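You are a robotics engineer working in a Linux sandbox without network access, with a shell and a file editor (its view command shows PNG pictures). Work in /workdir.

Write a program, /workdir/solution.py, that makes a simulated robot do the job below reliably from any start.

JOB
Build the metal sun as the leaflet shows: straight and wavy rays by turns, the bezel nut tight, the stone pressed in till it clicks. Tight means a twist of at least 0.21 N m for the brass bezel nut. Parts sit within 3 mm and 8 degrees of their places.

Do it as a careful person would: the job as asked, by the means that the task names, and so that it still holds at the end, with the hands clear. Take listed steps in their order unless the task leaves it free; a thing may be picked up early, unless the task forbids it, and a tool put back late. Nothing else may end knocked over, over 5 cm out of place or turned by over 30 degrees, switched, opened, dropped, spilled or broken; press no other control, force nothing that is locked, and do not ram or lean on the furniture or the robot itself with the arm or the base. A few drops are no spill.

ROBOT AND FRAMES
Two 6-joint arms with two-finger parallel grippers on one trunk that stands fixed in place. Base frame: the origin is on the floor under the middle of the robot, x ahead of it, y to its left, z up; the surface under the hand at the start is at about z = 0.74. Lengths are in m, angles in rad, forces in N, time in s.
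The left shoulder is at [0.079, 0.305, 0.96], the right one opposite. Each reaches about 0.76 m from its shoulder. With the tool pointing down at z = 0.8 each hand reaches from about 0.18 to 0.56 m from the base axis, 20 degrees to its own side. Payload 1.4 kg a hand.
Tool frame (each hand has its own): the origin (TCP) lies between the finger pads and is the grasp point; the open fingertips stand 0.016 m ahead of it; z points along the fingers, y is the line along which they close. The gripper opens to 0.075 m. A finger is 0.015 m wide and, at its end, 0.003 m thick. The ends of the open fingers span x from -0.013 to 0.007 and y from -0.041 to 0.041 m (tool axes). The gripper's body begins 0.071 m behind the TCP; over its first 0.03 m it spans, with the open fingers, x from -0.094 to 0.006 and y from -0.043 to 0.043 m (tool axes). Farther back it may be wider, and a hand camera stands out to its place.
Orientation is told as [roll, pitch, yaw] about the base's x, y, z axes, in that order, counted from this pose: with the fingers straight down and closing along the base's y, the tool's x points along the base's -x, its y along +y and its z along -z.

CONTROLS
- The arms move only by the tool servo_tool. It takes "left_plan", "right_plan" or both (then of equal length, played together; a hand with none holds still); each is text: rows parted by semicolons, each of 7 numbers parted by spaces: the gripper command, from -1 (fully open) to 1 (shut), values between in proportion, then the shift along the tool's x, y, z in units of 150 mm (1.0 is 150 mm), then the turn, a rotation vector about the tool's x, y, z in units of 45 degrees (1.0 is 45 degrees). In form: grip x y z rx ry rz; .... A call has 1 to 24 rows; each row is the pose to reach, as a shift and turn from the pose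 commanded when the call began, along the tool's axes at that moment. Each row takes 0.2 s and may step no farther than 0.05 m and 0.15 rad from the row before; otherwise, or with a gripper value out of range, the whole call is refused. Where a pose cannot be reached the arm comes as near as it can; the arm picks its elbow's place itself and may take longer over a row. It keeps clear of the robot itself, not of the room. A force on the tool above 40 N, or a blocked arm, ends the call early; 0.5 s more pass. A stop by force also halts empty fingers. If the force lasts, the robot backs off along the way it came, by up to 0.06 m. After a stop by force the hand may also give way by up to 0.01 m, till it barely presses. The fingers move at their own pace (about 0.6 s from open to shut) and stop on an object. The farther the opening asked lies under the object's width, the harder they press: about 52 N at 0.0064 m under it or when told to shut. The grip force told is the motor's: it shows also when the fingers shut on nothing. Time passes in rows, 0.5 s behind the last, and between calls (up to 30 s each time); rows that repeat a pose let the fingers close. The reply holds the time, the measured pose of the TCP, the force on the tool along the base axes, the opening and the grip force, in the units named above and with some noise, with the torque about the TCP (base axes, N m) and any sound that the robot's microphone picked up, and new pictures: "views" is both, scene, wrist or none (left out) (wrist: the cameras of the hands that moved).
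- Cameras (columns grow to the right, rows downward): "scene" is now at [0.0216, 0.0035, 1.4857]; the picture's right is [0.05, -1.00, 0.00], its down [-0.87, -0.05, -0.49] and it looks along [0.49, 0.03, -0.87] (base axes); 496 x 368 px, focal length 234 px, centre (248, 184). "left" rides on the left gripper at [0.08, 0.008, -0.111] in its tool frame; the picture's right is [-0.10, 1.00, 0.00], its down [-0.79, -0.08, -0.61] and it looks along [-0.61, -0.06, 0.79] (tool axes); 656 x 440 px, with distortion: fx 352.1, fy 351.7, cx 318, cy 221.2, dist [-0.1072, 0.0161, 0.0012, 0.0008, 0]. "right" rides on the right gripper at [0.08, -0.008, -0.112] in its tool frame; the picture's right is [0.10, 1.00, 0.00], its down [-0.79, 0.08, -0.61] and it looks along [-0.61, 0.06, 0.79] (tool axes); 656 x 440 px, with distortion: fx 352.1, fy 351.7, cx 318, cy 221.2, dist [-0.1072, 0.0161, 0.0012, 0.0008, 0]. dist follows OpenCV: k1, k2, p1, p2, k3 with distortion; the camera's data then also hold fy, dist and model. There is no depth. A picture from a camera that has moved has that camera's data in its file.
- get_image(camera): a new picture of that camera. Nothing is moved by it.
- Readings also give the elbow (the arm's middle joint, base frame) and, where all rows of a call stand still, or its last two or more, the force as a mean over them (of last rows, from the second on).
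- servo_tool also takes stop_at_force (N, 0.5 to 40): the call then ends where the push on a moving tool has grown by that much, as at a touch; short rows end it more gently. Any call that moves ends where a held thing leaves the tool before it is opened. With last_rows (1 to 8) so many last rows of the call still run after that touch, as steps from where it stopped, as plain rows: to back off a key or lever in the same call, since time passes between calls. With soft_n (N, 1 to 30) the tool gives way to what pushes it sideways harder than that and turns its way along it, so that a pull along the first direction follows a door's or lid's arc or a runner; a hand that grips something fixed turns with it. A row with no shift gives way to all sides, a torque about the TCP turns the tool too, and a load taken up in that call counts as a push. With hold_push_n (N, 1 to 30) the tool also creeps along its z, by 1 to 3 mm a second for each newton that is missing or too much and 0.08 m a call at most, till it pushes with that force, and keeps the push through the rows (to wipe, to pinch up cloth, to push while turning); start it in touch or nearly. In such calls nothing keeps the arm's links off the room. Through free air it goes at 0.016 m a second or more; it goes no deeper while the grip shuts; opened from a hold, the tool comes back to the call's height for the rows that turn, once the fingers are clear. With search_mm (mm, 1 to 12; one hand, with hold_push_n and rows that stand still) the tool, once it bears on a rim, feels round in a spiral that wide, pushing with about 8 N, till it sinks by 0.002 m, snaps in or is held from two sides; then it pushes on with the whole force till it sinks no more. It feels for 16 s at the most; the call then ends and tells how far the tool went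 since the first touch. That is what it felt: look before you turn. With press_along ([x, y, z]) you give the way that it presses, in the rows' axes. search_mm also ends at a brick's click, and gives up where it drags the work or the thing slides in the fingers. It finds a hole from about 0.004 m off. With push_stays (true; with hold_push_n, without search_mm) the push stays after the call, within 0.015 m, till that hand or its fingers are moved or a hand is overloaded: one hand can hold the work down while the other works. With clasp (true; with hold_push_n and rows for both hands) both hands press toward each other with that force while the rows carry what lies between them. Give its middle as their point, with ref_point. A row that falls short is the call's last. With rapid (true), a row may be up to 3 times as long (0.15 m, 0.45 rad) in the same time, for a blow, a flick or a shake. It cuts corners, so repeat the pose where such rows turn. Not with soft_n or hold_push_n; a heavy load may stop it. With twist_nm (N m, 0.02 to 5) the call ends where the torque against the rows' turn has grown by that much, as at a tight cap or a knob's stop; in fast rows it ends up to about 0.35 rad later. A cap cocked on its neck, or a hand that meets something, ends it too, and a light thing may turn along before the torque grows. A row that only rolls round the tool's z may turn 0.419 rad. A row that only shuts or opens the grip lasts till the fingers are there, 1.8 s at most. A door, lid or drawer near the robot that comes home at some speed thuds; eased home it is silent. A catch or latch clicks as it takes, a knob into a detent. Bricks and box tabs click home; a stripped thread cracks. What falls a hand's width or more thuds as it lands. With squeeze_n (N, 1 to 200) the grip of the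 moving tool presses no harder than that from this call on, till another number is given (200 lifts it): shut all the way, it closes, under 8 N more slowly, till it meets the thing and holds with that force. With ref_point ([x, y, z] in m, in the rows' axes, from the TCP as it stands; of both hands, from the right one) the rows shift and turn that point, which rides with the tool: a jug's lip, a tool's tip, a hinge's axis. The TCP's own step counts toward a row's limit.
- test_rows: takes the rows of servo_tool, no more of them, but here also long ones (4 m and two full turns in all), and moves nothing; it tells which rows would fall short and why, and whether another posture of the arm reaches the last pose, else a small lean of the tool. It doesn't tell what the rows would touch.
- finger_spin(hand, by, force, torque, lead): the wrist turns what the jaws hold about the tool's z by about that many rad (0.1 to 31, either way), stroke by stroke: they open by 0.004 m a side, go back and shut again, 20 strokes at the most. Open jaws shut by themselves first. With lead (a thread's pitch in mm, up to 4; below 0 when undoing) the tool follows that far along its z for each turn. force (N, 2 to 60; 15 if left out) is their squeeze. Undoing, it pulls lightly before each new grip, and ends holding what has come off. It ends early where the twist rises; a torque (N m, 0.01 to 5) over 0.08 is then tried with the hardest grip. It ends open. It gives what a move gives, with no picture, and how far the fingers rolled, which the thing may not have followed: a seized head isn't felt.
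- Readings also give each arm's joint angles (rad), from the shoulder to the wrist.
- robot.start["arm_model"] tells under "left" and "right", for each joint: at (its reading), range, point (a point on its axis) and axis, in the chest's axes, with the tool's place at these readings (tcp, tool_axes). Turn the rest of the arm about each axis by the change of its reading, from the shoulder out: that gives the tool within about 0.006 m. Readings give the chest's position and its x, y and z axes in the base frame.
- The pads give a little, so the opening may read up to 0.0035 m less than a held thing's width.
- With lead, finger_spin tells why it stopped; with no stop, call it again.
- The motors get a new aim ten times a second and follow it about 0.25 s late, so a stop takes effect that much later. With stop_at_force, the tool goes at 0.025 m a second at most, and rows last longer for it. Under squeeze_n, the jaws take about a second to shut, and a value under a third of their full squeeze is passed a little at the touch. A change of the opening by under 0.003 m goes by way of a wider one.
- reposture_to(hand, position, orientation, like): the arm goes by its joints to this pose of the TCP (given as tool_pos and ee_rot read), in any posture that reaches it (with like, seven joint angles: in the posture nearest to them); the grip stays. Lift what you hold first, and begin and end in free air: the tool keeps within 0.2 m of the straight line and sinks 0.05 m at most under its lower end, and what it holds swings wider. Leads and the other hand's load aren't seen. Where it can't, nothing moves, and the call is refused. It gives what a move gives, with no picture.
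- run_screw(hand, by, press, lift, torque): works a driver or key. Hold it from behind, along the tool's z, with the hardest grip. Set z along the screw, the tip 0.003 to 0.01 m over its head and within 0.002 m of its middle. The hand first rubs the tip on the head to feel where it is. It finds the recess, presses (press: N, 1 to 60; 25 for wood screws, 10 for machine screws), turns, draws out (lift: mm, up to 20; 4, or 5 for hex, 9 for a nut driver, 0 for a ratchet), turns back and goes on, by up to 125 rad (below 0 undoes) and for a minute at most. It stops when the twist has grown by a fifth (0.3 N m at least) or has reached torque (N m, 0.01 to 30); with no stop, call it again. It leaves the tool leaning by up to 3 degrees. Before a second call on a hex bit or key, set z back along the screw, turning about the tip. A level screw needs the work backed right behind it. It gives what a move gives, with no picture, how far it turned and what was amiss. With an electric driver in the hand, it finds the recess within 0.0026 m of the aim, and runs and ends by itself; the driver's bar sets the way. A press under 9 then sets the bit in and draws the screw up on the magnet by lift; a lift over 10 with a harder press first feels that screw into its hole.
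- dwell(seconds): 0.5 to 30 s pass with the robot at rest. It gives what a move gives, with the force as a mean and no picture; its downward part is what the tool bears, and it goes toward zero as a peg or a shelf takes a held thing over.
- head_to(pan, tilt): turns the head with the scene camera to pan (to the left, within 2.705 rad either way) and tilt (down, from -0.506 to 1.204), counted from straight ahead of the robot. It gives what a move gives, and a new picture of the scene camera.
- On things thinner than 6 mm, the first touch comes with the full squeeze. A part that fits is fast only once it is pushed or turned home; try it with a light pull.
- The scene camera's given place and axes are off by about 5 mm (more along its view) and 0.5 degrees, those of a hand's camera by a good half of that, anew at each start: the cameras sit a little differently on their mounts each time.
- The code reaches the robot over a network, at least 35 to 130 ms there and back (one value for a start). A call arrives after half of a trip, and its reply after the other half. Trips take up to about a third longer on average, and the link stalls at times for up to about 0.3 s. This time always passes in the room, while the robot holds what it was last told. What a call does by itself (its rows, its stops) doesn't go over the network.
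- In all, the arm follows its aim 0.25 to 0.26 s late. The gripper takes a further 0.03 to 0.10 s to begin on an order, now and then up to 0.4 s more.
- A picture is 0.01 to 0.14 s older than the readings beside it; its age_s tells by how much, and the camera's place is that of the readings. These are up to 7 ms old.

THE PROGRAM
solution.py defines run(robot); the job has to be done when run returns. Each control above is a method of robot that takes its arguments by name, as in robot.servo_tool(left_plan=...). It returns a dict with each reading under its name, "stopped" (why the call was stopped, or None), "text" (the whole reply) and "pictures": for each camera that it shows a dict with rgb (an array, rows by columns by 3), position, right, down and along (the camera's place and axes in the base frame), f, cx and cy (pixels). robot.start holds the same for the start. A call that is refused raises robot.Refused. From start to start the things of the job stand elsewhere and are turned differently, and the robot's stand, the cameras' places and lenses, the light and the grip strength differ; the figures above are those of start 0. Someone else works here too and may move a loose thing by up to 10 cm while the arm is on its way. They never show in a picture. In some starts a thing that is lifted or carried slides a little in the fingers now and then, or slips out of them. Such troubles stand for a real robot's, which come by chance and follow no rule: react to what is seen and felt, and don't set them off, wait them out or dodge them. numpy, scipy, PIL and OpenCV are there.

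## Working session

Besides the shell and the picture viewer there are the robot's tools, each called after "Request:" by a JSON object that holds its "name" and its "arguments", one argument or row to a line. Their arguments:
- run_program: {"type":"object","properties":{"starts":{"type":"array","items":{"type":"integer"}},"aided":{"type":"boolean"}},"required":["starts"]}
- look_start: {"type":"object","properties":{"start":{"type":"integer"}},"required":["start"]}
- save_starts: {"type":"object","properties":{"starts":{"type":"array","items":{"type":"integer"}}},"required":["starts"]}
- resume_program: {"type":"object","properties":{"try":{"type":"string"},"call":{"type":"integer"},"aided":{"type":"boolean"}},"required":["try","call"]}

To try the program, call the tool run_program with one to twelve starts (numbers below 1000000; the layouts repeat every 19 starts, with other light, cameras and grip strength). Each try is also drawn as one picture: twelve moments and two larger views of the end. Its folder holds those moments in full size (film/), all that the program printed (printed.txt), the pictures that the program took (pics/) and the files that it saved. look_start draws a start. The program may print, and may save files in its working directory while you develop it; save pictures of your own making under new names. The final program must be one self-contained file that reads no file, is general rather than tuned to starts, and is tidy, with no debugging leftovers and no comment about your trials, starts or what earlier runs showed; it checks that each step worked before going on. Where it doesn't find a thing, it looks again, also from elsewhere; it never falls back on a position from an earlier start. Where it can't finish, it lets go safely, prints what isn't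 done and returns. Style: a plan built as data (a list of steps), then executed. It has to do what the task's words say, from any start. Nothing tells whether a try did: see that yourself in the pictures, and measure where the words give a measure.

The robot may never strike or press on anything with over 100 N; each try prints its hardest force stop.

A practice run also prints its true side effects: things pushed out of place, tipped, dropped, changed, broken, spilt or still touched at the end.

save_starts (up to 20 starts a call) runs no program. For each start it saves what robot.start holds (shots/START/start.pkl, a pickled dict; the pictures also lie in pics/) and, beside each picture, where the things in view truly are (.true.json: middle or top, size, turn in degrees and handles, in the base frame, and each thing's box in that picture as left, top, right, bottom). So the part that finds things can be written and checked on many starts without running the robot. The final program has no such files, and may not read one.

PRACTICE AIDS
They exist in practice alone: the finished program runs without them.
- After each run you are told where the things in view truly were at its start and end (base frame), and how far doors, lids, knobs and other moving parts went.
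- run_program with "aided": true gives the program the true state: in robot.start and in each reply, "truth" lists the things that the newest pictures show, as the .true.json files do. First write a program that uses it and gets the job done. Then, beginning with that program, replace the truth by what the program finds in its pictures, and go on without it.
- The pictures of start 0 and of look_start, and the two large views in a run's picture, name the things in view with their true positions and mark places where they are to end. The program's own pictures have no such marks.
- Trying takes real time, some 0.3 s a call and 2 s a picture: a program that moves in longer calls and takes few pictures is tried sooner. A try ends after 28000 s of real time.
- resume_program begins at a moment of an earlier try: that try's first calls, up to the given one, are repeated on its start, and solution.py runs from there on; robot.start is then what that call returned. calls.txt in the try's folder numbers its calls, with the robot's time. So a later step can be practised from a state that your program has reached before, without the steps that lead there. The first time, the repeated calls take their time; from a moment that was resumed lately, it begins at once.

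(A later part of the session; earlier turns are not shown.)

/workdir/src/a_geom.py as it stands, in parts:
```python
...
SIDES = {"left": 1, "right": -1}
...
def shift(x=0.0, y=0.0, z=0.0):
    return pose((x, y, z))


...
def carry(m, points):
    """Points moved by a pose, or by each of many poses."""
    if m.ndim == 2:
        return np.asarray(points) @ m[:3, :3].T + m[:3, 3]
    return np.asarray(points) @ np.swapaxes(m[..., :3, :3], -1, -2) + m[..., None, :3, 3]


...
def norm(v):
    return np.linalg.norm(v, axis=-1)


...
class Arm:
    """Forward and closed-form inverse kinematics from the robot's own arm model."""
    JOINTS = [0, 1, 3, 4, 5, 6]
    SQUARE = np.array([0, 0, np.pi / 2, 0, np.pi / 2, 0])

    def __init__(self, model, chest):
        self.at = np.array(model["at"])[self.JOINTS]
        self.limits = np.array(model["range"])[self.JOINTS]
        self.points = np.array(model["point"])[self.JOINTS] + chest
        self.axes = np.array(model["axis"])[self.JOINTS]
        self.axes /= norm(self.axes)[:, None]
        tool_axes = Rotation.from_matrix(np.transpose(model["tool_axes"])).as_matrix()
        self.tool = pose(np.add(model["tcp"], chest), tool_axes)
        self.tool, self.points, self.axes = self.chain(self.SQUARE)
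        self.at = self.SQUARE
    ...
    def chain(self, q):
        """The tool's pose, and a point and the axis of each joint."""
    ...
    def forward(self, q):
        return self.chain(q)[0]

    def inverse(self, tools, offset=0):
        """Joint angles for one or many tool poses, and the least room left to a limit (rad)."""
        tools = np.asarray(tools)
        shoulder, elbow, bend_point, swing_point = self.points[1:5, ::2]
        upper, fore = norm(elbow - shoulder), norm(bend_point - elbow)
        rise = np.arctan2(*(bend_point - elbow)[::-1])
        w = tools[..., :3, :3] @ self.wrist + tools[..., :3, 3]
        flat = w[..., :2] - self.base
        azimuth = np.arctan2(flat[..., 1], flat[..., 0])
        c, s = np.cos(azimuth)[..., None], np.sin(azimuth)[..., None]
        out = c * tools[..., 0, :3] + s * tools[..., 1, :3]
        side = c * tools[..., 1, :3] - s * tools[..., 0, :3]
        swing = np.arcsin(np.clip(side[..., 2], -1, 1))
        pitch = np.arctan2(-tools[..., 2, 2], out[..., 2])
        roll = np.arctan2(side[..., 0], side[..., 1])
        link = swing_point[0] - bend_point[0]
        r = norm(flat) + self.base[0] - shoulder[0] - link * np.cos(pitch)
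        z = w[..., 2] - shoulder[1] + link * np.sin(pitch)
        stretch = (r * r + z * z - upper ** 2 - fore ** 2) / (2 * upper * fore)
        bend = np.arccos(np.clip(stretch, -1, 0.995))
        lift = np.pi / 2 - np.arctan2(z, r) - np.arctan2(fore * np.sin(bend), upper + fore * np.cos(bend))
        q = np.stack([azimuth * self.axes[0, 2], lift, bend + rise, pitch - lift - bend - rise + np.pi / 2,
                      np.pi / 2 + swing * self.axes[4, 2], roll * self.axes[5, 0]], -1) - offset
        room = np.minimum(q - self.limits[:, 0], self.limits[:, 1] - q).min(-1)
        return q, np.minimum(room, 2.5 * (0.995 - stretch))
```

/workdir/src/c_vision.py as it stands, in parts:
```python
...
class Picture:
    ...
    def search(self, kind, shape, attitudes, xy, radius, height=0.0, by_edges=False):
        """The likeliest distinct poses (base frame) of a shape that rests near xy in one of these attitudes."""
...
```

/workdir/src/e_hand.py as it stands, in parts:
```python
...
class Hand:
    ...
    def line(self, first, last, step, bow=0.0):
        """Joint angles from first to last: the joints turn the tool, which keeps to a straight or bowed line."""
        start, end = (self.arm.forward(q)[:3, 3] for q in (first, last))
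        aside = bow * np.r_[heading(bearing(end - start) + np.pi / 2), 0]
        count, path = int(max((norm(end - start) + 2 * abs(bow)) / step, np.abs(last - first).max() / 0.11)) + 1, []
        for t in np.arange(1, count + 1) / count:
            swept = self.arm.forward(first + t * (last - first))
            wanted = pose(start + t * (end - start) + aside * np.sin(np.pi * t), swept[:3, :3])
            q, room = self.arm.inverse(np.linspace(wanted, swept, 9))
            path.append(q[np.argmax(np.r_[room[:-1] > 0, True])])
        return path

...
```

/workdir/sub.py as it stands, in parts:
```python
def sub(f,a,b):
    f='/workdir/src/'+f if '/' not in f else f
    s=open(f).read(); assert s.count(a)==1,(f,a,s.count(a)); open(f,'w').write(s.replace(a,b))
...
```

```bash
cd /workdir && cat > tm.py <<'E'
from lib import *
out=pickle.load(open('runs/021_start0/out.pkl','rb'))
S=pickle.load(open('shots/0/start.pkl','rb')); arm=Arm(S['arm_model']['left'],S['chest position'])
Q=[];Y=[];D=[]
for path,t in out:
    m=re.search(r'short: row ([\d, ]+) \(row (\d+): ([^;]*); short by ([\d.]+) m and ([\d.]+)',t)
    bad=[int(x) for x in m.group(1).split(',')] if m else []
    if m and 'body' not in m.group(3): continue
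    for i,q in enumerate(path):
        if i+1 in bad and i+1!=min(bad): continue
        if bad and i+1>min(bad): continue
        Q.append(q);Y.append(i+1 in bad)
Q=np.array(Q);Y=np.array(Y); print(len(Q),Y.sum())
T=np.array([arm.forward(q) for q in Q]); P=np.array([arm.chain(q)[1] for q in Q])
pickle.dump((Q,Y,T,P),open('v/coll.pkl','wb'))
print(arm.points)
for q,t,p in sorted(zip(Q[Y],T[Y],P[Y]),key=lambda a:a[1][1,3])[::3]:
    print(q.round(2),'tcp',t[:3,3].round(2),'cam',carry(t,[.088,0,-.112]).round(2),'body',carry(t,[-.085,0,-.1]).round(2),'wr',p[3].round(2),p[4].round(2),'el',p[2].round(2))
E
python tm.py
```

```text
7025 189
[[0.06  0.3   0.919]
 [0.08  0.3   0.96 ]
 [0.08  0.3   1.224]
 [0.325 0.3   1.284]
 [0.399 0.3   1.323]
 [0.434 0.3   1.284]]
[1.33 0.97 1.26 0.91 1.57 1.79] tcp [ 0.13 -0.17  0.77] cam [ 0.05 -0.21  0.88] body [ 0.21 -0.14  0.87] wr [ 0.17 -0.16  1.01] [ 0.18 -0.19  0.93] el [0.12 0.07 1.11]
[1.29 1.26 0.46 1.43 1.57 0.  ] tcp [ 0.19 -0.16  0.83] cam [ 0.17 -0.07  0.94] body [ 0.22 -0.24  0.93] wr [ 0.21 -0.2   1.07] [ 0.22 -0.24  0.99] el [0.14 0.04 1.04]
[ 1.16  0.64  1.85  0.07  1.18 -0.42] tcp [ 0.2  -0.15  0.8 ] cam [ 0.23 -0.01  0.83] body [ 0.21 -0.15  0.93] wr [ 0.21 -0.04  1.01] [ 0.24 -0.11  0.97] el [0.13 0.14 1.17]
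[ 1.2   0.52  2.19 -0.48  1.57  0.02] tcp [ 0.23 -0.14  0.81] cam [ 0.18 -0.01  0.81] body [ 0.22 -0.11  0.94] wr [0.17 0.01 0.99] [ 0.2  -0.06  0.98] el [0.12 0.16 1.19]
[ 1.2   0.73  1.58  0.61  1.21 -1.01] tcp [ 0.2  -0.13  0.79] cam [ 0.28 -0.03  0.86] body [ 0.18 -0.16  0.92] wr [ 0.21 -0.09  1.04] [ 0.23 -0.14  0.97] el [0.13 0.12 1.16]
[ 1.12  0.81  1.41  1.16  0.82 -1.91] tcp [ 0.16 -0.1   0.82] cam [ 0.3  -0.07  0.84] body [ 0.17 -0.1   0.95] wr [ 0.25 -0.1   1.04] [ 0.26 -0.12  0.96] el [0.15 0.11 1.14]
[ 1.25  0.71  1.51  1.11  1.03 -1.93] tcp [ 0.14 -0.09  0.82] cam [ 0.27 -0.09  0.87] body [ 0.12 -0.09  0.95] wr [ 0.2  -0.1   1.06] [ 0.2  -0.12  0.98] el [0.12 0.12 1.16]
[ 1.24  0.62  1.62  0.79  1.4  -0.96] tcp [ 0.2  -0.08  0.83] cam [0.26 0.01 0.92] body [ 0.16 -0.13  0.94] wr [ 0.19 -0.08  1.07] [ 0.21 -0.13  1.  ] el [0.12 0.14 1.17]
[1.15 0.74 1.57 0.68 1.97 0.9 ] tcp [ 0.27 -0.08  0.79] cam [ 0.14 -0.06  0.86] body [ 0.3  -0.1   0.92] wr [ 0.23 -0.08  1.04] [ 0.25 -0.13  0.97] el [0.14 0.12 1.16]
[ 1.27  1.1   1.02  1.25  1.77 -0.59] tcp [ 0.23 -0.07  0.79] cam [ 0.25 -0.02  0.92] body [ 0.2  -0.18  0.86] wr [ 0.21 -0.17  1.  ] [ 0.21 -0.19  0.92] el [0.13 0.06 1.08]
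[ 1.14  0.72  1.72  0.71  1.36 -1.58] tcp [ 0.23 -0.06  0.77] cam [ 0.33 -0.01  0.86] body [ 0.18 -0.08  0.88] wr [ 0.22 -0.06  1.01] [ 0.24 -0.1   0.94] el [0.14 0.12 1.16]
[1.1  0.66 1.82 0.7  1.78 1.8 ] tcp [ 0.22 -0.04  0.77] cam [ 0.14 -0.11  0.86] body [ 0.27 -0.    0.88] wr [ 0.23 -0.04  1.01] [ 0.25 -0.07  0.94] el [0.14 0.14 1.17]
[ 1.13  0.64  1.69  0.82  1.57 -0.84] tcp [ 0.25 -0.02  0.81] cam [0.28 0.06 0.92] body [ 0.21 -0.1   0.91] wr [ 0.23 -0.06  1.05] [ 0.24 -0.1   0.98] el [0.13 0.14 1.17]
[1.18 0.3  2.08 0.59 1.57 0.02] tcp [0.18 0.01 0.83] cam [0.14 0.11 0.93] body [ 0.2  -0.05  0.95] wr [0.18 0.01 1.08] [ 0.2  -0.04  1.01] el [0.1  0.21 1.21]
[ 0.98  0.52  2.08  0.59  1.16 -1.71] tcp [0.22 0.02 0.76] cam [0.33 0.08 0.83] body [0.18 0.   0.89] wr [0.24 0.03 1.01] [ 0.26 -0.    0.93] el [0.14 0.17 1.19]
[ 0.98  0.42  2.08  0.6   1.37 -1.35] tcp [0.25 0.04 0.8 ] cam [0.32 0.11 0.89] body [ 0.21 -0.01  0.91] wr [0.24 0.03 1.04] [ 0.26 -0.    0.97] el [0.13 0.19 1.2 ]
[1.13 0.38 2.16 0.76 1.96 1.96] tcp [0.2  0.05 0.79] cam [ 0.12 -0.04  0.86] body [0.23 0.08 0.92] wr [0.19 0.02 1.04] [ 0.2  -0.    0.96] el [0.11 0.19 1.21]
[1.05 0.3  2.43 0.07 1.93 0.49] tcp [0.24 0.06 0.78] cam [0.12 0.11 0.83] body [0.26 0.03 0.9 ] wr [0.19 0.08 1.01] [0.22 0.03 0.96] el [0.11 0.21 1.21]
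[ 1.25  0.92  1.78  0.96  2.38 -0.75] tcp [0.28 0.08 0.79] cam [0.24 0.06 0.93] body [ 0.2  -0.02  0.79] wr [ 0.18 -0.07  0.92] [ 0.18 -0.07  0.84] el [0.13 0.08 1.12]
[ 1.29  0.57  1.93  1.01  1.96 -0.53] tcp [0.21 0.09 0.83] cam [0.2  0.12 0.97] body [ 0.16 -0.02  0.87] wr [ 0.16 -0.04  1.02] [ 0.16 -0.05  0.94] el [0.1  0.14 1.18]
[0.93 0.33 2.18 0.63 1.57 0.02] tcp [0.21 0.1  0.81] cam [0.16 0.17 0.92] body [0.26 0.03 0.91] wr [0.24 0.06 1.05] [0.26 0.03 0.97] el [0.12 0.22 1.21]
[ 0.91  0.29  2.29  0.57  1.41 -1.17] tcp [0.23 0.11 0.79] cam [0.28 0.19 0.89] body [0.2  0.04 0.9 ] wr [0.23 0.08 1.04] [0.25 0.05 0.96] el [0.12 0.22 1.21]
[0.94 0.19 2.19 0.77 1.57 0.03] tcp [0.2  0.11 0.84] cam [0.15 0.18 0.96] body [0.25 0.04 0.94] wr [0.23 0.07 1.08] [0.25 0.04 1.01] el [0.1  0.24 1.22]
[1.12 0.03 2.5  0.47 1.98 0.94] tcp [0.19 0.11 0.82] cam [0.06 0.12 0.88] body [0.22 0.09 0.94] wr [0.16 0.1  1.06] [0.18 0.06 0.99] el [0.07 0.27 1.22]
[0.77 0.16 2.61 0.01 1.57 0.02] tcp [0.24 0.13 0.77] cam [0.15 0.21 0.85] body [0.27 0.1  0.9 ] wr [0.21 0.16 1.01] [0.25 0.11 0.96] el [0.1  0.26 1.22]
[ 1.08  0.94  1.78  1.11  1.71 -0.17] tcp [0.18 0.13 0.76] cam [0.19 0.13 0.9 ] body [0.22 0.01 0.78] wr [ 0.24 -0.04  0.92] [ 0.24 -0.03  0.84] el [0.17 0.09 1.12]
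[0.53 0.71 1.88 1.43 1.21 0.24] tcp [0.17 0.15 0.87] cam [0.21 0.16 1.01] body [0.3  0.14 0.86] wr [0.38 0.11 0.98] [0.35 0.13 0.91] el [0.23 0.2  1.16]
[ 0.21 -0.08  2.78  0.26  0.66 -1.15] tcp [0.21 0.16 0.82] cam [0.2  0.3  0.82] body [0.23 0.19 0.95] wr [0.21 0.27 1.03] [0.26 0.26 0.96] el [0.06 0.3  1.22]
[ 0.66 -0.03  2.58  0.61  1.75  1.46] tcp [0.2  0.17 0.81] cam [0.13 0.09 0.9 ] body [0.25 0.22 0.92] wr [0.22 0.18 1.05] [0.25 0.15 0.98] el [0.07 0.29 1.22]
[ 0.7  -0.22  2.59  0.62  1.49 -0.39] tcp [0.2  0.19 0.84] cam [0.15 0.28 0.94] body [0.23 0.13 0.95] wr [0.2  0.19 1.09] [0.23 0.15 1.02] el [0.03 0.32 1.22]
[ 0.94 -0.15  2.59  0.7   1.57 -0.95] tcp [0.18 0.19 0.83] cam [0.21 0.28 0.94] body [0.16 0.11 0.93] wr [0.17 0.15 1.07] [0.19 0.12 1.  ] el [0.05 0.31 1.22]
[ 0.87 -0.55  2.58  1.18  1.37 -1.91] tcp [0.15 0.21 0.89] cam [0.25 0.25 0.98] body [0.09 0.19 1.  ] wr [0.14 0.2  1.13] [0.17 0.18 1.05] el [-0.02  0.39  1.19]
[ 1.18 -0.63  2.63  1.14  1.57 -1.51] tcp [0.14 0.21 0.89] cam [0.22 0.25 1.  ] body [0.07 0.18 0.99] wr [0.1  0.2  1.13] [0.12 0.16 1.05] el [0.01 0.43 1.17]
[ 0.09 -0.23  2.6   0.83  0.98 -1.22] tcp [0.2  0.23 0.85] cam [0.18 0.36 0.9 ] body [0.23 0.21 0.98] wr [0.23 0.28 1.08] [0.27 0.28 1.01] el [0.02 0.3  1.22]
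[ 0.43 -0.03  2.52  0.66  1.57  0.  ] tcp [0.21 0.23 0.83] cam [0.13 0.27 0.94] body [0.29 0.2  0.93] wr [0.25 0.21 1.07] [0.29 0.2  0.99] el [0.07 0.29 1.22]
[0.54 0.48 2.25 1.02 1.57 0.02] tcp [0.16 0.24 0.82] cam [0.16 0.24 0.96] body [0.27 0.17 0.85] wr [0.31 0.15 0.99] [0.3  0.15 0.91] el [0.18 0.23 1.19]
[-0.4  -0.5   2.8   0.66  0.53 -1.37] tcp [0.24 0.24 0.88] cam [0.17 0.37 0.86] body [0.22 0.28 1.  ] wr [0.17 0.34 1.07] [0.21 0.37 1.01] el [-0.04  0.26  1.19]
[ 0.23 -0.05  2.86  0.25  1.76  1.18] tcp [0.2  0.26 0.77] cam [0.14 0.17 0.86] body [0.24 0.31 0.88] wr [0.2  0.27 1.01] [0.24 0.26 0.94] el [0.07 0.3  1.22]
[ 0.23 -0.59  2.49  0.99  1.57  0.05] tcp [0.2  0.26 0.91] cam [0.09 0.29 1.  ] body [0.26 0.26 1.03] wr [0.18 0.27 1.16] [0.24 0.26 1.1 ] el [-0.06  0.33  1.18]
[ 0.18 -0.13  2.58  0.7   1.57  0.17] tcp [0.2  0.27 0.83] cam [0.11 0.27 0.94] body [0.29 0.27 0.93] wr [0.25 0.27 1.07] [0.28 0.26 1.  ] el [0.05 0.3  1.22]
[ 0.33 -1.05  2.41  1.36  1.57  0.  ] tcp [0.13 0.28 0.96] cam [0.01 0.32 1.03] body [0.17 0.26 1.09] wr [0.08 0.29 1.2 ] [0.14 0.27 1.15] el [-0.14  0.37  1.09]
[ 0.11  0.    2.81  0.25  1.38 -1.19] tcp [0.22 0.29 0.77] cam [0.19 0.4  0.86] body [0.24 0.23 0.88] wr [0.22 0.28 1.01] [0.26 0.28 0.94] el [0.08 0.3  1.22]
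[ 0.05  0.11  2.88 -0.4   1.72  0.24] tcp [0.3  0.3  0.76] cam [0.17 0.27 0.81] body [0.31 0.31 0.89] wr [0.21 0.29 0.99] [0.28 0.29 0.95] el [0.11 0.3  1.22]
[-0.1  -0.03  2.66  0.51  1.57  0.03] tcp [0.2  0.31 0.8 ] cam [0.11 0.3  0.91] body [0.28 0.32 0.9 ] wr [0.24 0.32 1.04] [0.28 0.32 0.96] el [0.07 0.3  1.22]
[-0.04 -0.4   2.67  0.88  1.41 -1.15] tcp [0.18 0.32 0.85] cam [0.14 0.41 0.95] body [0.22 0.26 0.96] wr [0.2  0.31 1.09] [0.24 0.31 1.02] el [-0.02  0.3   1.2 ]
[-0.12 -0.16  2.56  0.74  1.57 -0.14] tcp [0.2  0.32 0.84] cam [0.11 0.32 0.95] body [0.29 0.32 0.94] wr [0.25 0.32 1.08] [0.29 0.33 1.01] el [0.04 0.3  1.22]
[-1.13 -0.53  2.38  1.49  1.28  0.97] tcp [0.17 0.33 0.97] cam [0.19 0.29 1.1 ] body [0.1  0.43 1.03] wr [0.12 0.43 1.18] [0.13 0.45 1.1 ] el [0.01 0.2  1.19]
[-0.18 -0.22  2.82  0.04  1.57  0.02] tcp [0.27 0.34 0.81] cam [0.14 0.31 0.86] body [0.3  0.34 0.93] wr [0.2  0.32 1.04] [0.27 0.34 0.99] el [0.02 0.29 1.22]
[-0.58 -0.44  2.97  0.04  1.   -0.69] tcp [0.26 0.35 0.82] cam [0.12 0.39 0.84] body [0.25 0.35 0.95] wr [0.14 0.35 1.03] [0.2  0.39 0.99] el [-0.02  0.25  1.2 ]
[-0.51 -0.17  2.79  0.41  1.17 -1.3 ] tcp [0.22 0.36 0.79] cam [0.13 0.45 0.86] body [0.24 0.33 0.92] wr [0.19 0.37 1.04] [0.23 0.4  0.97] el [0.04 0.29 1.22]
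[-0.69 -0.71  2.64  0.98  1.35 -0.51] tcp [0.16 0.36 0.89] cam [0.04 0.35 0.97] body [0.21 0.38 1.01] wr [0.14 0.36 1.13] [0.18 0.4  1.07] el [-0.06  0.2   1.16]
[-0.43 -0.19  2.59  0.58  1.6   0.2 ] tcp [0.22 0.37 0.83] cam [0.13 0.31 0.93] body [0.27 0.41 0.95] wr [0.22 0.37 1.08] [0.27 0.4  1.01] el [0.03 0.29 1.22]
[-0.5  -0.29  2.62  0.63  1.54 -0.12] tcp [0.2  0.38 0.84] cam [0.1  0.34 0.94] body [0.26 0.4  0.96] wr [0.2  0.38 1.09] [0.25 0.4  1.02] el [0.01 0.27 1.21]
[-0.76  0.05  2.71  0.39  1.57  1.22] tcp [0.21 0.38 0.78] cam [0.24 0.3  0.89] body [0.17 0.46 0.88] wr [0.19 0.42 1.02] [0.22 0.45 0.95] el [0.08 0.32 1.22]
[-0.46 -0.58  2.68  0.47  1.57  0.  ] tcp [0.25 0.39 0.88] cam [0.13 0.33 0.93] body [0.26 0.4  1.01] wr [0.16 0.35 1.11] [0.23 0.39 1.07] el [-0.05  0.24  1.18]
[-0.64 -0.15  2.58  0.59  1.65  0.45] tcp [0.21 0.4  0.83] cam [0.16 0.31 0.93] body [0.24 0.46 0.94] wr [0.21 0.41 1.08] [0.25 0.44 1.01] el [0.04 0.29 1.22]
[-1.02  0.22  2.18  1.12  1.34  0.35] tcp [0.19 0.41 0.88] cam [0.18 0.38 1.02] body [0.2  0.53 0.93] wr [0.21 0.54 1.08] [0.22 0.55 0.99] el [0.1  0.37 1.22]
[-0.49  0.13  2.65 -0.06  1.57  0.03] tcp [0.29 0.42 0.78] cam [0.18 0.36 0.84] body [0.32 0.44 0.9 ] wr [0.23 0.39 1.01] [0.29 0.42 0.96] el [0.11 0.32 1.22]
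[-0.79 -0.25  2.6   0.74  1.39 -1.09] tcp [0.17 0.42 0.84] cam [0.07 0.46 0.94] body [0.23 0.41 0.96] wr [0.18 0.42 1.09] [0.21 0.45 1.02] el [0.03 0.27 1.22]
[-1.31  0.2   2.61  0.42  0.79 -1.24] tcp [0.19 0.45 0.79] cam [0.05 0.46 0.81] body [0.19 0.49 0.91] wr [0.11 0.5  1.01] [0.12 0.53 0.93] el [0.08 0.37 1.22]
[-1.55  0.55  2.28  0.77  1.14  0.61] tcp [0.16 0.46 0.79] cam [0.16 0.45 0.94] body [0.07 0.56 0.83] wr [0.07 0.59 0.97] [0.07 0.59 0.89] el [0.06 0.46 1.19]
[-0.98 -0.23  2.83  0.04  1.57  0.02] tcp [0.18 0.48 0.81] cam [0.11 0.37 0.86] body [0.19 0.5  0.94] wr [0.14 0.41 1.04] [0.18 0.47 0.99] el [0.04 0.27 1.22]
[-1.13  0.04  2.64  0.05  1.57  0.  ] tcp [0.17 0.53 0.79] cam [0.11 0.41 0.86] body [0.18 0.56 0.92] wr [0.14 0.47 1.03] [0.17 0.53 0.98] el [0.07 0.33 1.22]
```

```bash
cd /workdir && cat > tm2.py <<'E'
from lib import *
from scipy.optimize import differential_evolution
Q,Y,T,P=pickle.load(open('v/coll.pkl','rb'))
pts={'cam':carry(T,[[.085,0,-.115]])[:,0],'body':carry(T,[[-.07,0,-.10]])[:,0],'mid':carry(T,[[-.035,0,-.12]])[:,0],'wr':P[:,4],'wr0':P[:,3],'tip':T[:,:3,3],'fore':(P[:,2]+P[:,3])/2,'el':P[:,2]}
def seg(p,a,b):
    d=b-a; t=np.clip(((p-a)*d).sum(1)/(d*d).sum(1),0,1); return norm(p-a-t[:,None]*d)
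def box(p,X,Yh,Z0,Z1): return norm(np.maximum(np.c_[p[:,0]-X,np.abs(p[:,1])-Yh,np.maximum(p[:,2]-Z1,Z0-p[:,2])],0))
names=['cam','body','wr','tip']
def gap(v):
    g=[]
    for n,r in zip(names,v[:4]):
        p=pts[n]; g+=[box(p,v[4],v[5],v[6],v[7])-r, seg(p,P[:,1],P[:,2])-r-v[8], np.hypot(p[:,0]-v[9],p[:,1])-r-v[10]]
    return np.array(g)
def loss(v):
    g=gap(v).min(0); return (8*np.logaddexp(0,g[Y]/.004).sum()+np.logaddexp(0,-g[~Y]/.004).sum())
r=differential_evolution(loss,[(0,.1)]*4+[(0,.25),(.1,.5),(.5,.9),(.8,1.0),(0,.08),(-.1,.1),(0,.25)],seed=1,maxiter=150,popsize=12,tol=1e-3)
v=r.x; print(v,r.fun); G=gap(v); g=G.min(0)
print('collide gaps',np.sort(g[Y])[::-1][:20]*1e3); print('free inside',(g[~Y]<0).sum(),np.sort(g[~Y])[:10]*1e3)
print(Counter((names[k//3],k%3) for k in G.argmin(0)[Y]))
for i in np.flatnonzero(Y&(g>.003)): print(Q[i].round(2),{k:p[i].round(2) for k,p in pts.items()})
E
time python tm2.py
```

```text
[ 0.04   0.1    0.04   0.058  0.155  0.423  0.805  0.831  0.029 -0.1    0.002] 407.92412194863823
collide gaps [ 5.076  1.479  0.992  0.015 -0.112 -0.139 -0.252 -0.329 -0.432 -0.973 -1.399 -2.1   -2.464 -2.509 -2.588 -3.183 -3.912 -4.35  -4.676 -4.736]
free inside 96 [-55.982 -40.667 -30.174 -27.508 -26.315 -24.689 -22.142 -20.905 -19.764 -19.427]
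Counter({('tip', np.int64(0)): 80, ('body', np.int64(0)): 46, ('cam', np.int64(0)): 32, ('cam', np.int64(1)): 27, ('body', np.int64(1)): 4})
[-0.11 -0.17  2.78  0.32  1.57  0.  ] {'cam': array([0.11, 0.31, 0.89]), 'body': array([0.26, 0.32, 0.91]), 'mid': array([0.23, 0.32, 0.92]), 'wr': array([0.26, 0.32, 0.98]), 'wr0': array([0.21, 0.32, 1.04]), 'tip': array([0.22, 0.32, 0.8 ]), 'fore': array([0.12, 0.31, 1.13]), 'el': array([0.04, 0.3 , 1.22])}
real	1m24.457s
user	1m20.562s
sys	0m6.455s
```

```bash
cd /workdir && cat > tm3.py <<'E'
from lib import *
from scipy.optimize import minimize
Q,Y,T,P=pickle.load(open('v/coll.pkl','rb'))
keep=Y|(np.minimum(T[:,0,3],carry(T,[[.085,0,-.115]])[:,0,0])<.3); Q,Y,T,P=Q[keep],Y[keep],T[keep],P[keep]; print(len(Y))
def seg(p,a,b):
    d=b-a; t=np.clip(((p-a)*d).sum(1)/(d*d).sum(1),0,1); return norm(p-a-t[:,None]*d)
def box(p,X,Yh,Z0,Z1): return norm(np.maximum(np.c_[p[:,0]-X,np.abs(p[:,1])-Yh,np.maximum(p[:,2]-Z1,Z0-p[:,2])],0))
def gap(v):
    g=[]
    for x,z,r in v[5:].reshape(-1,3):
        p=carry(T,[[x,0,z]])[:,0]; g+=[box(p,*v[:4])-r, seg(p,P[:,1],P[:,2])-r-v[4]]
    return np.array(g)
def loss(v,s):
    g=-s/2*np.logaddexp.reduce(-gap(v)/(s/2),0); return (4*np.logaddexp(0,g[Y]/s).sum()+np.logaddexp(0,-g[~Y]/s).sum())
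for balls in ([.085,-.115,.04,-.04,-.1,.07,0,-.02,.04],[.085,-.115,.04,-.04,-.1,.07,0,-.02,.04,-.035,-.18,.05],[.085,-.115,.04,-.04,-.06,.07]):
  v=np.r_[.15,.42,.80,.85,.03,balls]
  for s in .008,.004,.002:
    v=minimize(loss,v,args=(s,),method='L-BFGS-B',options=dict(eps=1e-5,maxiter=150)).x
  G=gap(v); g=G.min(0); print(v[:5],v[5:].reshape(-1,3),loss(v,s))
  print('collide gaps',np.sort(g[Y])[::-1][:10]*1e3); print('free inside',(g[~Y]<0).sum(),np.sort(g[~Y])[:10]*1e3)
  print(Counter((int(k//2),int(k%2)) for k in G.argmin(0)[Y]))
E
time python tm3.py
```

```text
5313
[0.143 0.415 0.823 0.839 0.025] [[ 0.078 -0.127  0.044]
 [-0.033 -0.139  0.066]
 [-0.03  -0.043  0.09 ]] 165.58826744959808
collide gaps [ 2.055  1.424  1.317  0.936 -0.515 -0.752 -0.847 -1.023 -1.123 -1.143]
free inside 28 [-39.23  -23.843 -19.248 -16.391 -12.945 -12.371 -12.222  -9.517  -6.765  -5.865]
Counter({(2, 0): 124, (0, 0): 29, (0, 1): 28, (2, 1): 5, (1, 0): 3})
[0.154 0.424 0.814 0.849 0.038] [[ 0.076 -0.125  0.033]
 [-0.035 -0.06   0.079]
 [-0.018 -0.03   0.063]
 [-0.099 -0.18   0.026]] 155.12545473723515
collide gaps [ 2.087  0.797  0.465 -0.253 -0.595 -0.705 -0.763 -1.215 -1.267 -1.491]
free inside 27 [-29.675 -18.106 -17.802 -15.15  -14.851 -10.332 -10.2    -8.96   -8.789  -7.812]
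Counter({(1, 0): 81, (2, 0): 42, (0, 0): 30, (0, 1): 29, (1, 1): 4, (3, 0): 2, (2, 1): 1})
[0.145 0.416 0.802 0.846 0.029] [[ 0.081 -0.127  0.037]
 [-0.033 -0.053  0.091]] 212.91397693775937
collide gaps [ 6.659  3.861  3.764  3.084  2.366  0.983  0.237 -0.2   -0.974 -1.216]
free inside 35 [-39.211 -22.714 -21.983 -18.782 -13.983 -13.755 -12.097  -9.966  -9.699  -8.936]
Counter({(1, 0): 127, (0, 0): 29, (0, 1): 28, (1, 1): 5})
real	0m35.141s
user	1m1.395s
sys	0m0.056s
```

```bash
cd /workdir && cat sub.py && cat > /tmp/ed.py <<'E'
from sub import *
sub('src/a_geom.py','''    SQUARE = np.array([0, 0, np.pi / 2, 0, np.pi / 2, 0])
''','''    SQUARE = np.array([0, 0, np.pi / 2, 0, np.pi / 2, 0])
    SHELF = np.array([(-1, -0.42, 0.805), (0.15, 0.42, 0.85)])              # the trunk's shelf that bears the arms
    BULK = np.array([(0.08, 0, -0.126, 0.037), (-0.033, 0, -0.053, 0.088)])  # balls round the camera and the gripper
''')
sub('src/a_geom.py','''        return q, np.minimum(room, 2.5 * (0.995 - stretch))
''','''        return q, np.min([room, 2.5 * (0.995 - stretch), 10 * self.body_gap(tools, azimuth, lift)], axis=0)

    def body_gap(self, tools, azimuth, lift):
        """How far the hand stays from the shelf and from its own upper arm."""
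        centres, radii = carry(tools, self.BULK[:, :3]), self.BULK[:, 3]
        upper = np.stack([np.cos(azimuth) * np.sin(lift), np.sin(azimuth) * np.sin(lift), np.cos(lift)], -1)
        off, upper = centres - self.points[1], upper[..., None, :]
        off = off - upper * np.maximum((off * upper).sum(-1, keepdims=True), 0)
        return (np.minimum(norm(centres - np.clip(centres, *self.SHELF)), norm(off) - 0.033) - radii).min(-1)
''')
sub('src/e_hand.py','''            q, room = self.arm.inverse(np.linspace(wanted, swept, 9))
            path.append(q[np.argmax(np.r_[room[:-1] > 0, True])])
''','''            options = np.r_[np.linspace(swept, wanted, 9), np.linspace(wanted, shift(0.12) @ wanted, 13)]
            q, room = self.arm.inverse(options)
            path.append(q[np.where(room > 0, norm(options[:, :3, 3] - wanted[:3, 3]), np.inf).argmin()])
''')
E
PYTHONPATH=/workdir python /tmp/ed.py; cat > tn.py <<'E'
from lib import *
Q,Y,T,P=pickle.load(open('v/coll.pkl','rb'))
S=pickle.load(open('shots/0/start.pkl','rb')); arms={s:Arm(S['arm_model'][s],S['chest position']) for s in SIDES}
def bg(arm,Q):
    T=np.array([arm.forward(q) for q in Q]); return arm.body_gap(T,Q[:,0]*arm.axes[0,2],Q[:,1])
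g=bg(arms['left'],Q); print(np.sort(g[Y])[::-1][:10]*1e3,(g[~Y]<0).sum())
for f in sorted(glob.glob('runs/018*/log.pkl')+glob.glob('runs/020*/log.pkl')):
    L=pickle.load(open(f,'rb')); row=[f]
    for s in SIDES:
        R=[(i,l[2]) for i,l in enumerate(L) if s+'_joint angles' in l[2]]
        Qs=np.array([r[s+'_joint angles'] for i,r in R])[:,Arm.JOINTS]; g=bg(arms[s],Qs); row+=[np.sort(np.unique((g*1e3).round()))[:4]]
    print(*row)
    for i,l in enumerate(L):
        for k,v in l[2].items():
            if 'out of reach' in k: print('     ',i,k[:5],v[:110])
E
python tn.py
```

```text
def sub(f,a,b):
    f='/workdir/src/'+f if '/' not in f else f
    s=open(f).read(); assert s.count(a)==1,(f,a,s.count(a)); open(f,'w').write(s.replace(a,b))
def between(f,a,z,b):
    """replace from the start of a up to (not including) z"""
    f='/workdir/src/'+f if '/' not in f else f
    s=open(f).read(); assert s.count(a)==1,(f,a,s.count(a)); i=s.index(a); j=s.index(z,i+1) if z else len(s)
    open(f,'w').write(s[:i]+b+s[j:])
[ 9.353  5.548  5.053  2.012  0.829  0.459 -0.505 -0.874 -2.074 -2.743] 49
runs/018_start1/log.pkl [29. 30. 31. 32.] [29. 30. 31. 32.]
runs/018_start10/log.pkl [23. 24. 25. 26.] [ 9. 25. 26. 27.]
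runs/018_start11/log.pkl [26. 27. 28. 29.] [ 5.  6. 10. 11.]
runs/018_start12/log.pkl [26. 29. 30. 31.] [22. 31. 32. 33.]
runs/018_start15/log.pkl [25. 26. 27. 28.] [26. 28. 29. 30.]
runs/018_start16/log.pkl [14. 16. 17. 18.] [ 7.  9. 31. 32.]
runs/018_start2/log.pkl [26. 27. 28. 29.] [19. 24. 29. 30.]
runs/018_start4/log.pkl [28. 29. 30. 31.] [ 8. 28. 29. 30.]
runs/018_start5/log.pkl [27. 28. 29. 30.] [19. 31. 32. 33.]
runs/018_start6/log.pkl [30. 31. 32. 33.] [16. 27. 28. 29.]
runs/018_start7/log.pkl [29. 30. 31. 33.] [21. 29. 32. 34.]
runs/018_start9/log.pkl [29. 30. 31. 32.] [23. 24. 25. 26.]
runs/020_start0/log.pkl [30. 31. 32. 33.] [23. 24. 25. 31.]
runs/020_start14/log.pkl [30. 31. 32. 33.] [-1.  2.  9. 17.]
      395 right row 12 (row 12: the arm would meet the robot's body; short by 0.022 m and 0.087 rad)
      397 right row 1 (row 1: the arm would meet the robot's body; short by 0.024 m and 0.122 rad)
      402 right row 3 (row 3: the arm would meet the robot's body; short by 0.031 m and 0.105 rad)
      405 right row 6 (row 6: the arm would meet the robot's body; short by 0.008 m and 0.052 rad)
      407 right row 1 (row 1: the arm would meet the robot's body; short by 0.031 m and 0.14 rad)
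      408 right row 11 (row 11: the arm can't take that pose from this posture; short by 0.011 m and 0.087 rad)
      410 right row 6 (row 6: the arm would meet the robot's body; short by 0.017 m and 0.087 rad)
runs/020_start3/log.pkl [13. 32. 33. 34.] [31. 32. 33. 34.]
runs/020_start8/log.pkl [ 1. 25. 26. 27.] [32. 33. 34. 35.]
      167 left  row 1 (row 1: the arm can't take that pose from this posture; short by 0.0 m and 0.052 rad)
      190 left  row 7 (row 7: the arm can't take that pose from this posture; short by 0.006 m and 0.105 rad)
      192 left  row 1 (row 1: the arm can't take that pose from this posture; short by 0.006 m and 0.122 rad)
      194 left  row 1 (row 1: the arm can't take that pose from this posture; short by 0.005 m and 0.105 rad)
      220 left  row 3 (row 3: the arm can't take that pose from this posture; short by 0.01 m and 0.0 rad)
      221 left  row 1 (row 1: the arm can't take that pose from this posture; short by 0.044 m and 0.035 rad)
      230 left  row 1 (row 1: joint 4 at its end (1 is at the shoulder); short by 0.023 m and 0.035 rad)
      232 left  row 11 (row 11: joint 6 at its end (1 is at the shoulder); short by 0.008 m and 0.175 rad)
      233 left  row 1 (row 1: joint 6 at its end (1 is at the shoulder); short by 0.014 m and 0.017 rad)
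      235 left  row 1 (row 1: joint 6 at its end (1 is at the shoulder); short by 0.022 m and 0.122 rad)
      240 left  row 3 (row 3: joint 6 at its end (1 is at the shoulder); short by 0.011 m and 0.052 rad)
      244 left  row 1 (row 1: joint 6 at its end (1 is at the shoulder); short by 0.007 m and 0.052 rad)
      248 left  row 3 (row 3: joint 6 at its end (1 is at the shoulder); short by 0.009 m and 0.052 rad)
      252 left  row 2 (row 2: joint 6 at its end (1 is at the shoulder); short by 0.022 m and 0.122 rad)
      256 left  row 3 (row 3: joint 6 at its end (1 is at the shoulder); short by 0.015 m and 0.07 rad)
      260 left  row 2 (row 2: joint 6 at its end (1 is at the shoulder); short by 0.021 m and 0.122 rad)
      264 left  row 3 (row 3: joint 6 at its end (1 is at the shoulder); short by 0.016 m and 0.087 rad)
      269 left  row 2 (row 2: joint 6 at its end (1 is at the shoulder); short by 0.017 m and 0.105 rad)
      272 left  row 4 (row 4: joint 6 at its end (1 is at the shoulder); short by 0.016 m and 0.14 rad)
      275 left  row 6 (row 6: joint 6 at its end (1 is at the shoulder); short by 0.004 m and 0.035 rad)
      278 left  row 2 (row 2: joint 6 at its end (1 is at the shoulder); short by 0.014 m and 0.175 rad)
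      279 left  row 7 (row 7: joint 4 at its end (1 is at the shoulder); short by 0.007 m and 0.087 rad)
      281 left  row 6 (row 6: joint 6 at its end (1 is at the shoulder); short by 0.006 m and 0.105 rad)
      286 left  row 2 (row 2: joint 6 at its end (1 is at the shoulder); short by 0.029 m and 0.105 rad)
      290 left  row 2 (row 2: joint 4, 6 at its end (1 is at the shoulder); short by 0.023 m and 0.105 rad)
      294 left  row 2 (row 2: joint 4, 6 at its end (1 is at the shoulder); short by 0.02 m and 0.087 rad)
      298 left  row 2 (row 2: joint 4, 6 at its end (1 is at the shoulder); short by 0.011 m and 0.052 rad)
      302 left  row 1 (row 1: joint 4, 6 at its end (1 is at the shoulder); short by 0.009 m and 0.052 rad)
      306 left  row 2 (row 2: joint 4 at its end (1 is at the shoulder); short by 0.012 m and 0.052 rad)
      310 left  row 2 (row 2: joint 4, 6 at its end (1 is at the shoulder); short by 0.03 m and 0.14 rad)
      315 left  row 2 (row 2: joint 4, 6 at its end (1 is at the shoulder); short by 0.009 m and 0.035 rad)
      316 left  row 18 (row 18: joint 4 at its end (1 is at the shoulder); short by 0.006 m and 0.035 rad)
      318 left  row 11 (row 11: joint 4 at its end (1 is at the shoulder); short by 0.009 m and 0.052 rad)
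      321 left  row 3 (row 3: joint 4 at its end (1 is at the shoulder); short by 0.011 m and 0.052 rad)
      322 left  row 15 (row 15: joint 4 at its end (1 is at the shoulder); short by 0.008 m and 0.035 rad)
      324 left  row 8 (row 8: joint 4 at its end (1 is at the shoulder); short by 0.011 m and 0.035 rad)
      327 left  row 8 (row 8: joint 4 at its end (1 is at the shoulder); short by 0.007 m and 0.035 rad)
      329 left  row 1 (row 1: joint 4 at its end (1 is at the shoulder); short by 0.047 m and 0.122 rad)
      331 left  row 1 (row 1: joint 4 at its end (1 is at the shoulder); short by 0.035 m and 0.122 rad)
      334 left  row 1 (row 1: joint 4 at its end (1 is at the shoulder); short by 0.05 m and 0.017 rad)
      337 left  row 1 (row 1: joint 4 at its end (1 is at the shoulder); short by 0.026 m and 0.122 rad)
      340 left  row 2 (row 2: joint 4 at its end (1 is at the shoulder); short by 0.006 m and 0.07 rad)
      343 left  row 2 (row 2: joint 4 at its end (1 is at the shoulder); short by 0.008 m and 0.122 rad)
      346 left  row 2 (row 2: joint 4 at its end (1 is at the shoulder); short by 0.008 m and 0.122 rad)
      349 left  row 2 (row 2: joint 4 at its end (1 is at the shoulder); short by 0.008 m and 0.14 rad)
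      352 left  row 2 (row 2: joint 4 at its end (1 is at the shoulder); short by 0.005 m and 0.07 rad)
      356 left  row 3 (row 3: joint 4, 6 at its end (1 is at the shoulder); short by 0.005 m and 0.07 rad)
      360 left  row 3 (row 3: joint 4, 6 at its end (1 is at the shoulder); short by 0.004 m and 0.07 rad)
      364 left  row 3 (row 3: joint 4, 6 at its end (1 is at the shoulder); short by 0.004 m and 0.07 rad)
      369 left  row 5 (row 5: joint 6 at its end (1 is at the shoulder); short by 0.01 m and 0.122 rad)
      372 left  row 5 (row 5: joint 4 at its end (1 is at the shoulder); short by 0.029 m and 0.14 rad)
      378 left  row 4 (row 4: joint 6 at its end (1 is at the shoulder); short by 0.011 m and 0.052 rad)
      380 left  row 6 (row 6: joint 4 at its end (1 is at the shoulder); short by 0.005 m and 0.035 rad)
      382 left  row 13 (row 13: joint 4 at its end (1 is at the shoulder); short by 0.018 m and 0.105 rad)
      385 left  row 3 (row 3: joint 4 at its end (1 is at the shoulder); short by 0.021 m and 0.087 rad)
      394 left  row 14 (row 14: joint 4 at its end (1 is at the shoulder); short by 0.009 m and 0.0 rad)
      398 left  row 1 (row 1: joint 4 at its end (1 is at the shoulder); short by 0.017 m and 0.105 rad)
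      401 left  row 1 (row 1: joint 4 at its end (1 is at the shoulder); short by 0.019 m and 0.122 rad)
      404 left  row 1 (row 1: joint 4 at its end (1 is at the shoulder); short by 0.019 m and 0.122 rad)
      407 left  row 1 (row 1: joint 4 at its end (1 is at the shoulder); short by 0.02 m and 0.122 rad)
      410 left  row 1 (row 1: joint 4 at its end (1 is at the shoulder); short by 0.02 m and 0.122 rad)
      413 left  row 1 (row 1: joint 4 at its end (1 is at the shoulder); short by 0.019 m and 0.105 rad)
      416 left  row 1 (row 1: joint 4 at its end (1 is at the shoulder); short by 0.018 m and 0.105 rad)
      420 left  row 1 (row 1: joint 4 at its end (1 is at the shoulder); short by 0.02 m and 0.122 rad)
```

```bash
cd /workdir && cat > /tmp/t.py <<'E'
from lib import *
S=pickle.load(open('shots/0/start.pkl','rb')); arms={s:Arm(S['arm_model'][s],S['chest position']) for s in SIDES}
L=pickle.load(open('runs/020_start8/log.pkl','rb'))
for i in list(range(160,170))+[188,189,190]:
    n,k,r=L[i]
    if 'left_joint angles' in r: 
        q=np.array(r['left_joint angles'])[Arm.JOINTS]; print(i,n,q,arms['left'].inverse(arms['left'].forward(q))[1],r['left_tool_pos'],r['left_force'],{a:str(b)[-70:] for a,b in k.items()},[v for a,v in r.items() if 'reach' in a])
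print(L[167][2]['text'])
# min elbow bends in the runs
for f in sorted(glob.glob('runs/018*/log.pkl')):
    L=pickle.load(open(f,'rb'))
    print(f,[np.sort([l[2][s+'_joint angles'][3] for l in L if s+'_joint angles' in l[2]])[:4] for s in SIDES])
E
PYTHONPATH=. python /tmp/t.py
```

```text
Traceback (most recent call last):
  File "/tmp/t.py", line 1, in <module>
    from lib import *
  File "/workdir/lib.py", line 3, in <module>
    for _f in sorted(glob.glob('/workdir/src/[a-z]_*.py')): exec(compile(open(_f).read(),_f,'exec'))
                                                            ~~~~^^^^^^^^^^^^^^^^^^^^^^^^^^^^^^^^^^^^
  File "/workdir/src/a_geom.py", line 14, in <module>
    import cv2
ModuleNotFoundError: No module named 'cv2'
```

```bash
cd /workdir && cat > py <<'E'
#!/bin/sh
cd /workdir; PYTHONPATH=/workdir:$PYTHONPATH exec python "$@"
E
chmod +x py; ./py /tmp/t.py
```

```text
160 servo_tool [-0.276  1.114  0.826  1.248  1.555 -1.791] 0.26862174863564836 [0.5357, 0.4766, 0.8036] [-4.7, -2.1, 1.2] {'left_plan': '960578; 0.457356 0.383330 0.547163 0.152561 0.029682 0.006801 0.960578'} []
162 servo_tool [-0.281  1.147  0.883  1.157  1.56  -1.796] 0.2636221382778423 [0.5345, 0.48, 0.7729] [-0.6, -0.2, 0.6] {'left_plan': '7845; 0.457356 0.002765 -0.002992 0.207509 0.004533 0.018861 -0.007845'} []
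163 servo_tool [-0.279  1.14   0.887  1.154  1.571 -1.789] 0.2706210647839373 [0.5345, 0.4812, 0.7757] [0.0, 0.6, 3.8] {'left_plan': '000000; 1.000000 0.000000 0.000000 0.000000 0.000000 0.000000 0.000000'} []
164 servo_tool [-0.279  1.143  0.874  1.201  1.567 -1.789] 0.2706213863025455 [0.5274, 0.4782, 0.7778] [-7.6, -1.7, -3.9] {'left_plan': '0377; 1.000000 0.003918 0.020405 -0.217488 -0.030890 0.006653 0.000377'} []
165 servo_tool [-0.365  1.227  0.744  1.119  1.6   -1.82 ] 0.23961923721142764 [0.5487, 0.5377, 0.7709] [-0.5, -1.0, 0.0] {'left_plan': '8671; 1.000000 0.413240 0.146710 0.124526 -0.124120 0.100236 -0.068671'} []
166 servo_tool [-0.358  1.215  0.771  1.094  1.611 -1.812] 0.2476181336523806 [0.5494, 0.536, 0.771] [1.5, -0.9, 3.8] {'left_plan': '964; 1.000000 -0.024969 0.024933 0.049933 -0.025381 0.005288 -0.008964'} []
167 servo_tool [-0.36   1.215  0.768  1.101  1.609 -1.812] 0.2476182737323016 [0.5485, 0.5359, 0.771] [0.7, 0.1, -0.4] {'left_plan': '000000; 0.520000 0.000000 0.000000 0.000000 0.000000 0.000000 0.000000'} ["row 1 (row 1: the arm can't take that pose from this posture; short by 0.0 m and 0.052 rad)"]
168 servo_tool [-0.36   1.384  0.293  1.459  1.607 -1.812] -0.009223765525750993 [0.549, 0.5364, 0.8042] [0.9, 0.6, -0.5] {'left_plan': '672; 0.520000 0.005371 -0.040326 -0.283930 0.046692 -0.013171 0.001672'} []
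169 servo_tool [-0.853 -0.143  2.004  1.372  1.564  0.028] 0.1637882307870131 [0.1728, 0.4255, 0.9735] [1.1, 1.6, 0.8] {'left_plan': '40; 0.520000 -0.421217 -2.614785 -1.123704 0.223018 0.047259 -2.978540'} []
188 servo_tool [-0.386  1.019  0.866  1.079  1.756  0.637] 0.4573452966906053 [0.5256, 0.4946, 0.8353] [-3.0, -1.3, 0.5] {'left_plan': '; -1.000000 -1.966069 -1.556966 0.779711 -0.090511 -0.452469 -0.193985'} []
190 servo_tool [-0.442  1.328  0.276  1.429  1.583  0.099] -0.009924261264172285 [0.5184, 0.5145, 0.832] [0.3, 0.3, -0.3] {'left_plan': '119; -1.000000 -0.314974 0.306195 0.134814 0.676610 -0.056128 1.797119'} ["row 7 (row 7: the arm can't take that pose from this posture; short by 0.006 m and 0.105 rad)"]
clock: 516.5
left_tool_pos: [0.5485, 0.5359, 0.771]
left_ee_rot: [0.047, 0.05, -1.449]
left_force: [0.7, 0.1, -0.4]
left_mean force: [-0.14, -0.51, 0.26]
left_moment: [-0.01, 0.01, 0.01]
left_gripper_width: 0.018
left_gripper_force: 0.3
left_joint angles: [-0.36, 1.215, 0.0, 0.768, 1.101, 1.609, -1.812]
left_elbow: [0.3101, 0.3941, 1.0522]
left hand out of reach, approached as far as the arm can: row 1 (row 1: the arm can't take that pose from this posture; short by 0.0 m and 0.052 rad)
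right_tool_pos: [0.1695, -0.4416, 0.9473]
right_ee_rot: [-0.012, -0.025, -0.815]
right_force: [0.0, 0.2, 0.0]
right_mean force: [-0.46, 0.59, -0.39]
right_moment: [-0.07, 0.01, 0.03]
right_gripper_width: 0.0747
right_gripper_force: 0.0
right_joint angles: [-0.885, -0.204, 0.0, 2.135, 1.187, 1.581, -0.07]
right_elbow: [0.0391, -0.2741, 1.2179]
left joints allow a turn about the tool's z of: [0.175, -0.349]
chest position: [-0.0, -0.0, 0.96]
chest axes: [[1.0, 0.0, 0.0], [0.0, 1.0, 0.0], [0.0, 0.0, 1.0]]
head pan, tilt: [0.0, 1.049]
runs/018_start1/log.pkl [array([0.667, 0.705, 0.71 , 0.717]), array([0.33 , 0.504, 0.567, 0.574])]
runs/018_start10/log.pkl [array([0.546, 0.644, 0.656, 0.679]), array([0.609, 0.637, 0.649, 0.67 ])]
runs/018_start11/log.pkl [array([0.574, 0.579, 0.585, 0.621]), array([0.756, 0.794, 0.803, 0.82 ])]
runs/018_start12/log.pkl [array([0.485, 0.485, 0.489, 0.492]), array([0.77 , 0.808, 0.829, 0.845])]
runs/018_start15/log.pkl [array([0.709, 0.728, 0.738, 0.749]), array([0.703, 0.712, 0.717, 0.719])]
runs/018_start16/log.pkl [array([0.714, 0.717, 0.723, 0.723]), array([0.923, 0.984, 1.028, 1.031])]
runs/018_start2/log.pkl [array([0.487, 0.564, 0.583, 0.583]), array([0.639, 0.639, 0.641, 0.738])]
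runs/018_start4/log.pkl [array([0.953, 0.965, 1.079, 1.133]), array([0.599, 0.747, 0.766, 0.766])]
runs/018_start5/log.pkl [array([0.747, 0.787, 0.799, 0.799]), array([0.618, 0.63 , 0.635, 0.649])]
runs/018_start6/log.pkl [array([0.55 , 0.586, 0.663, 0.689]), array([0.353, 0.541, 0.541, 0.67 ])]
runs/018_start7/log.pkl [array([0.714, 0.731, 0.773, 0.785]), array([0.508, 0.546, 0.569, 0.604])]
runs/018_start9/log.pkl [array([0.63 , 0.698, 0.724, 0.724]), array([0.634, 0.649, 0.649, 0.667])]
```

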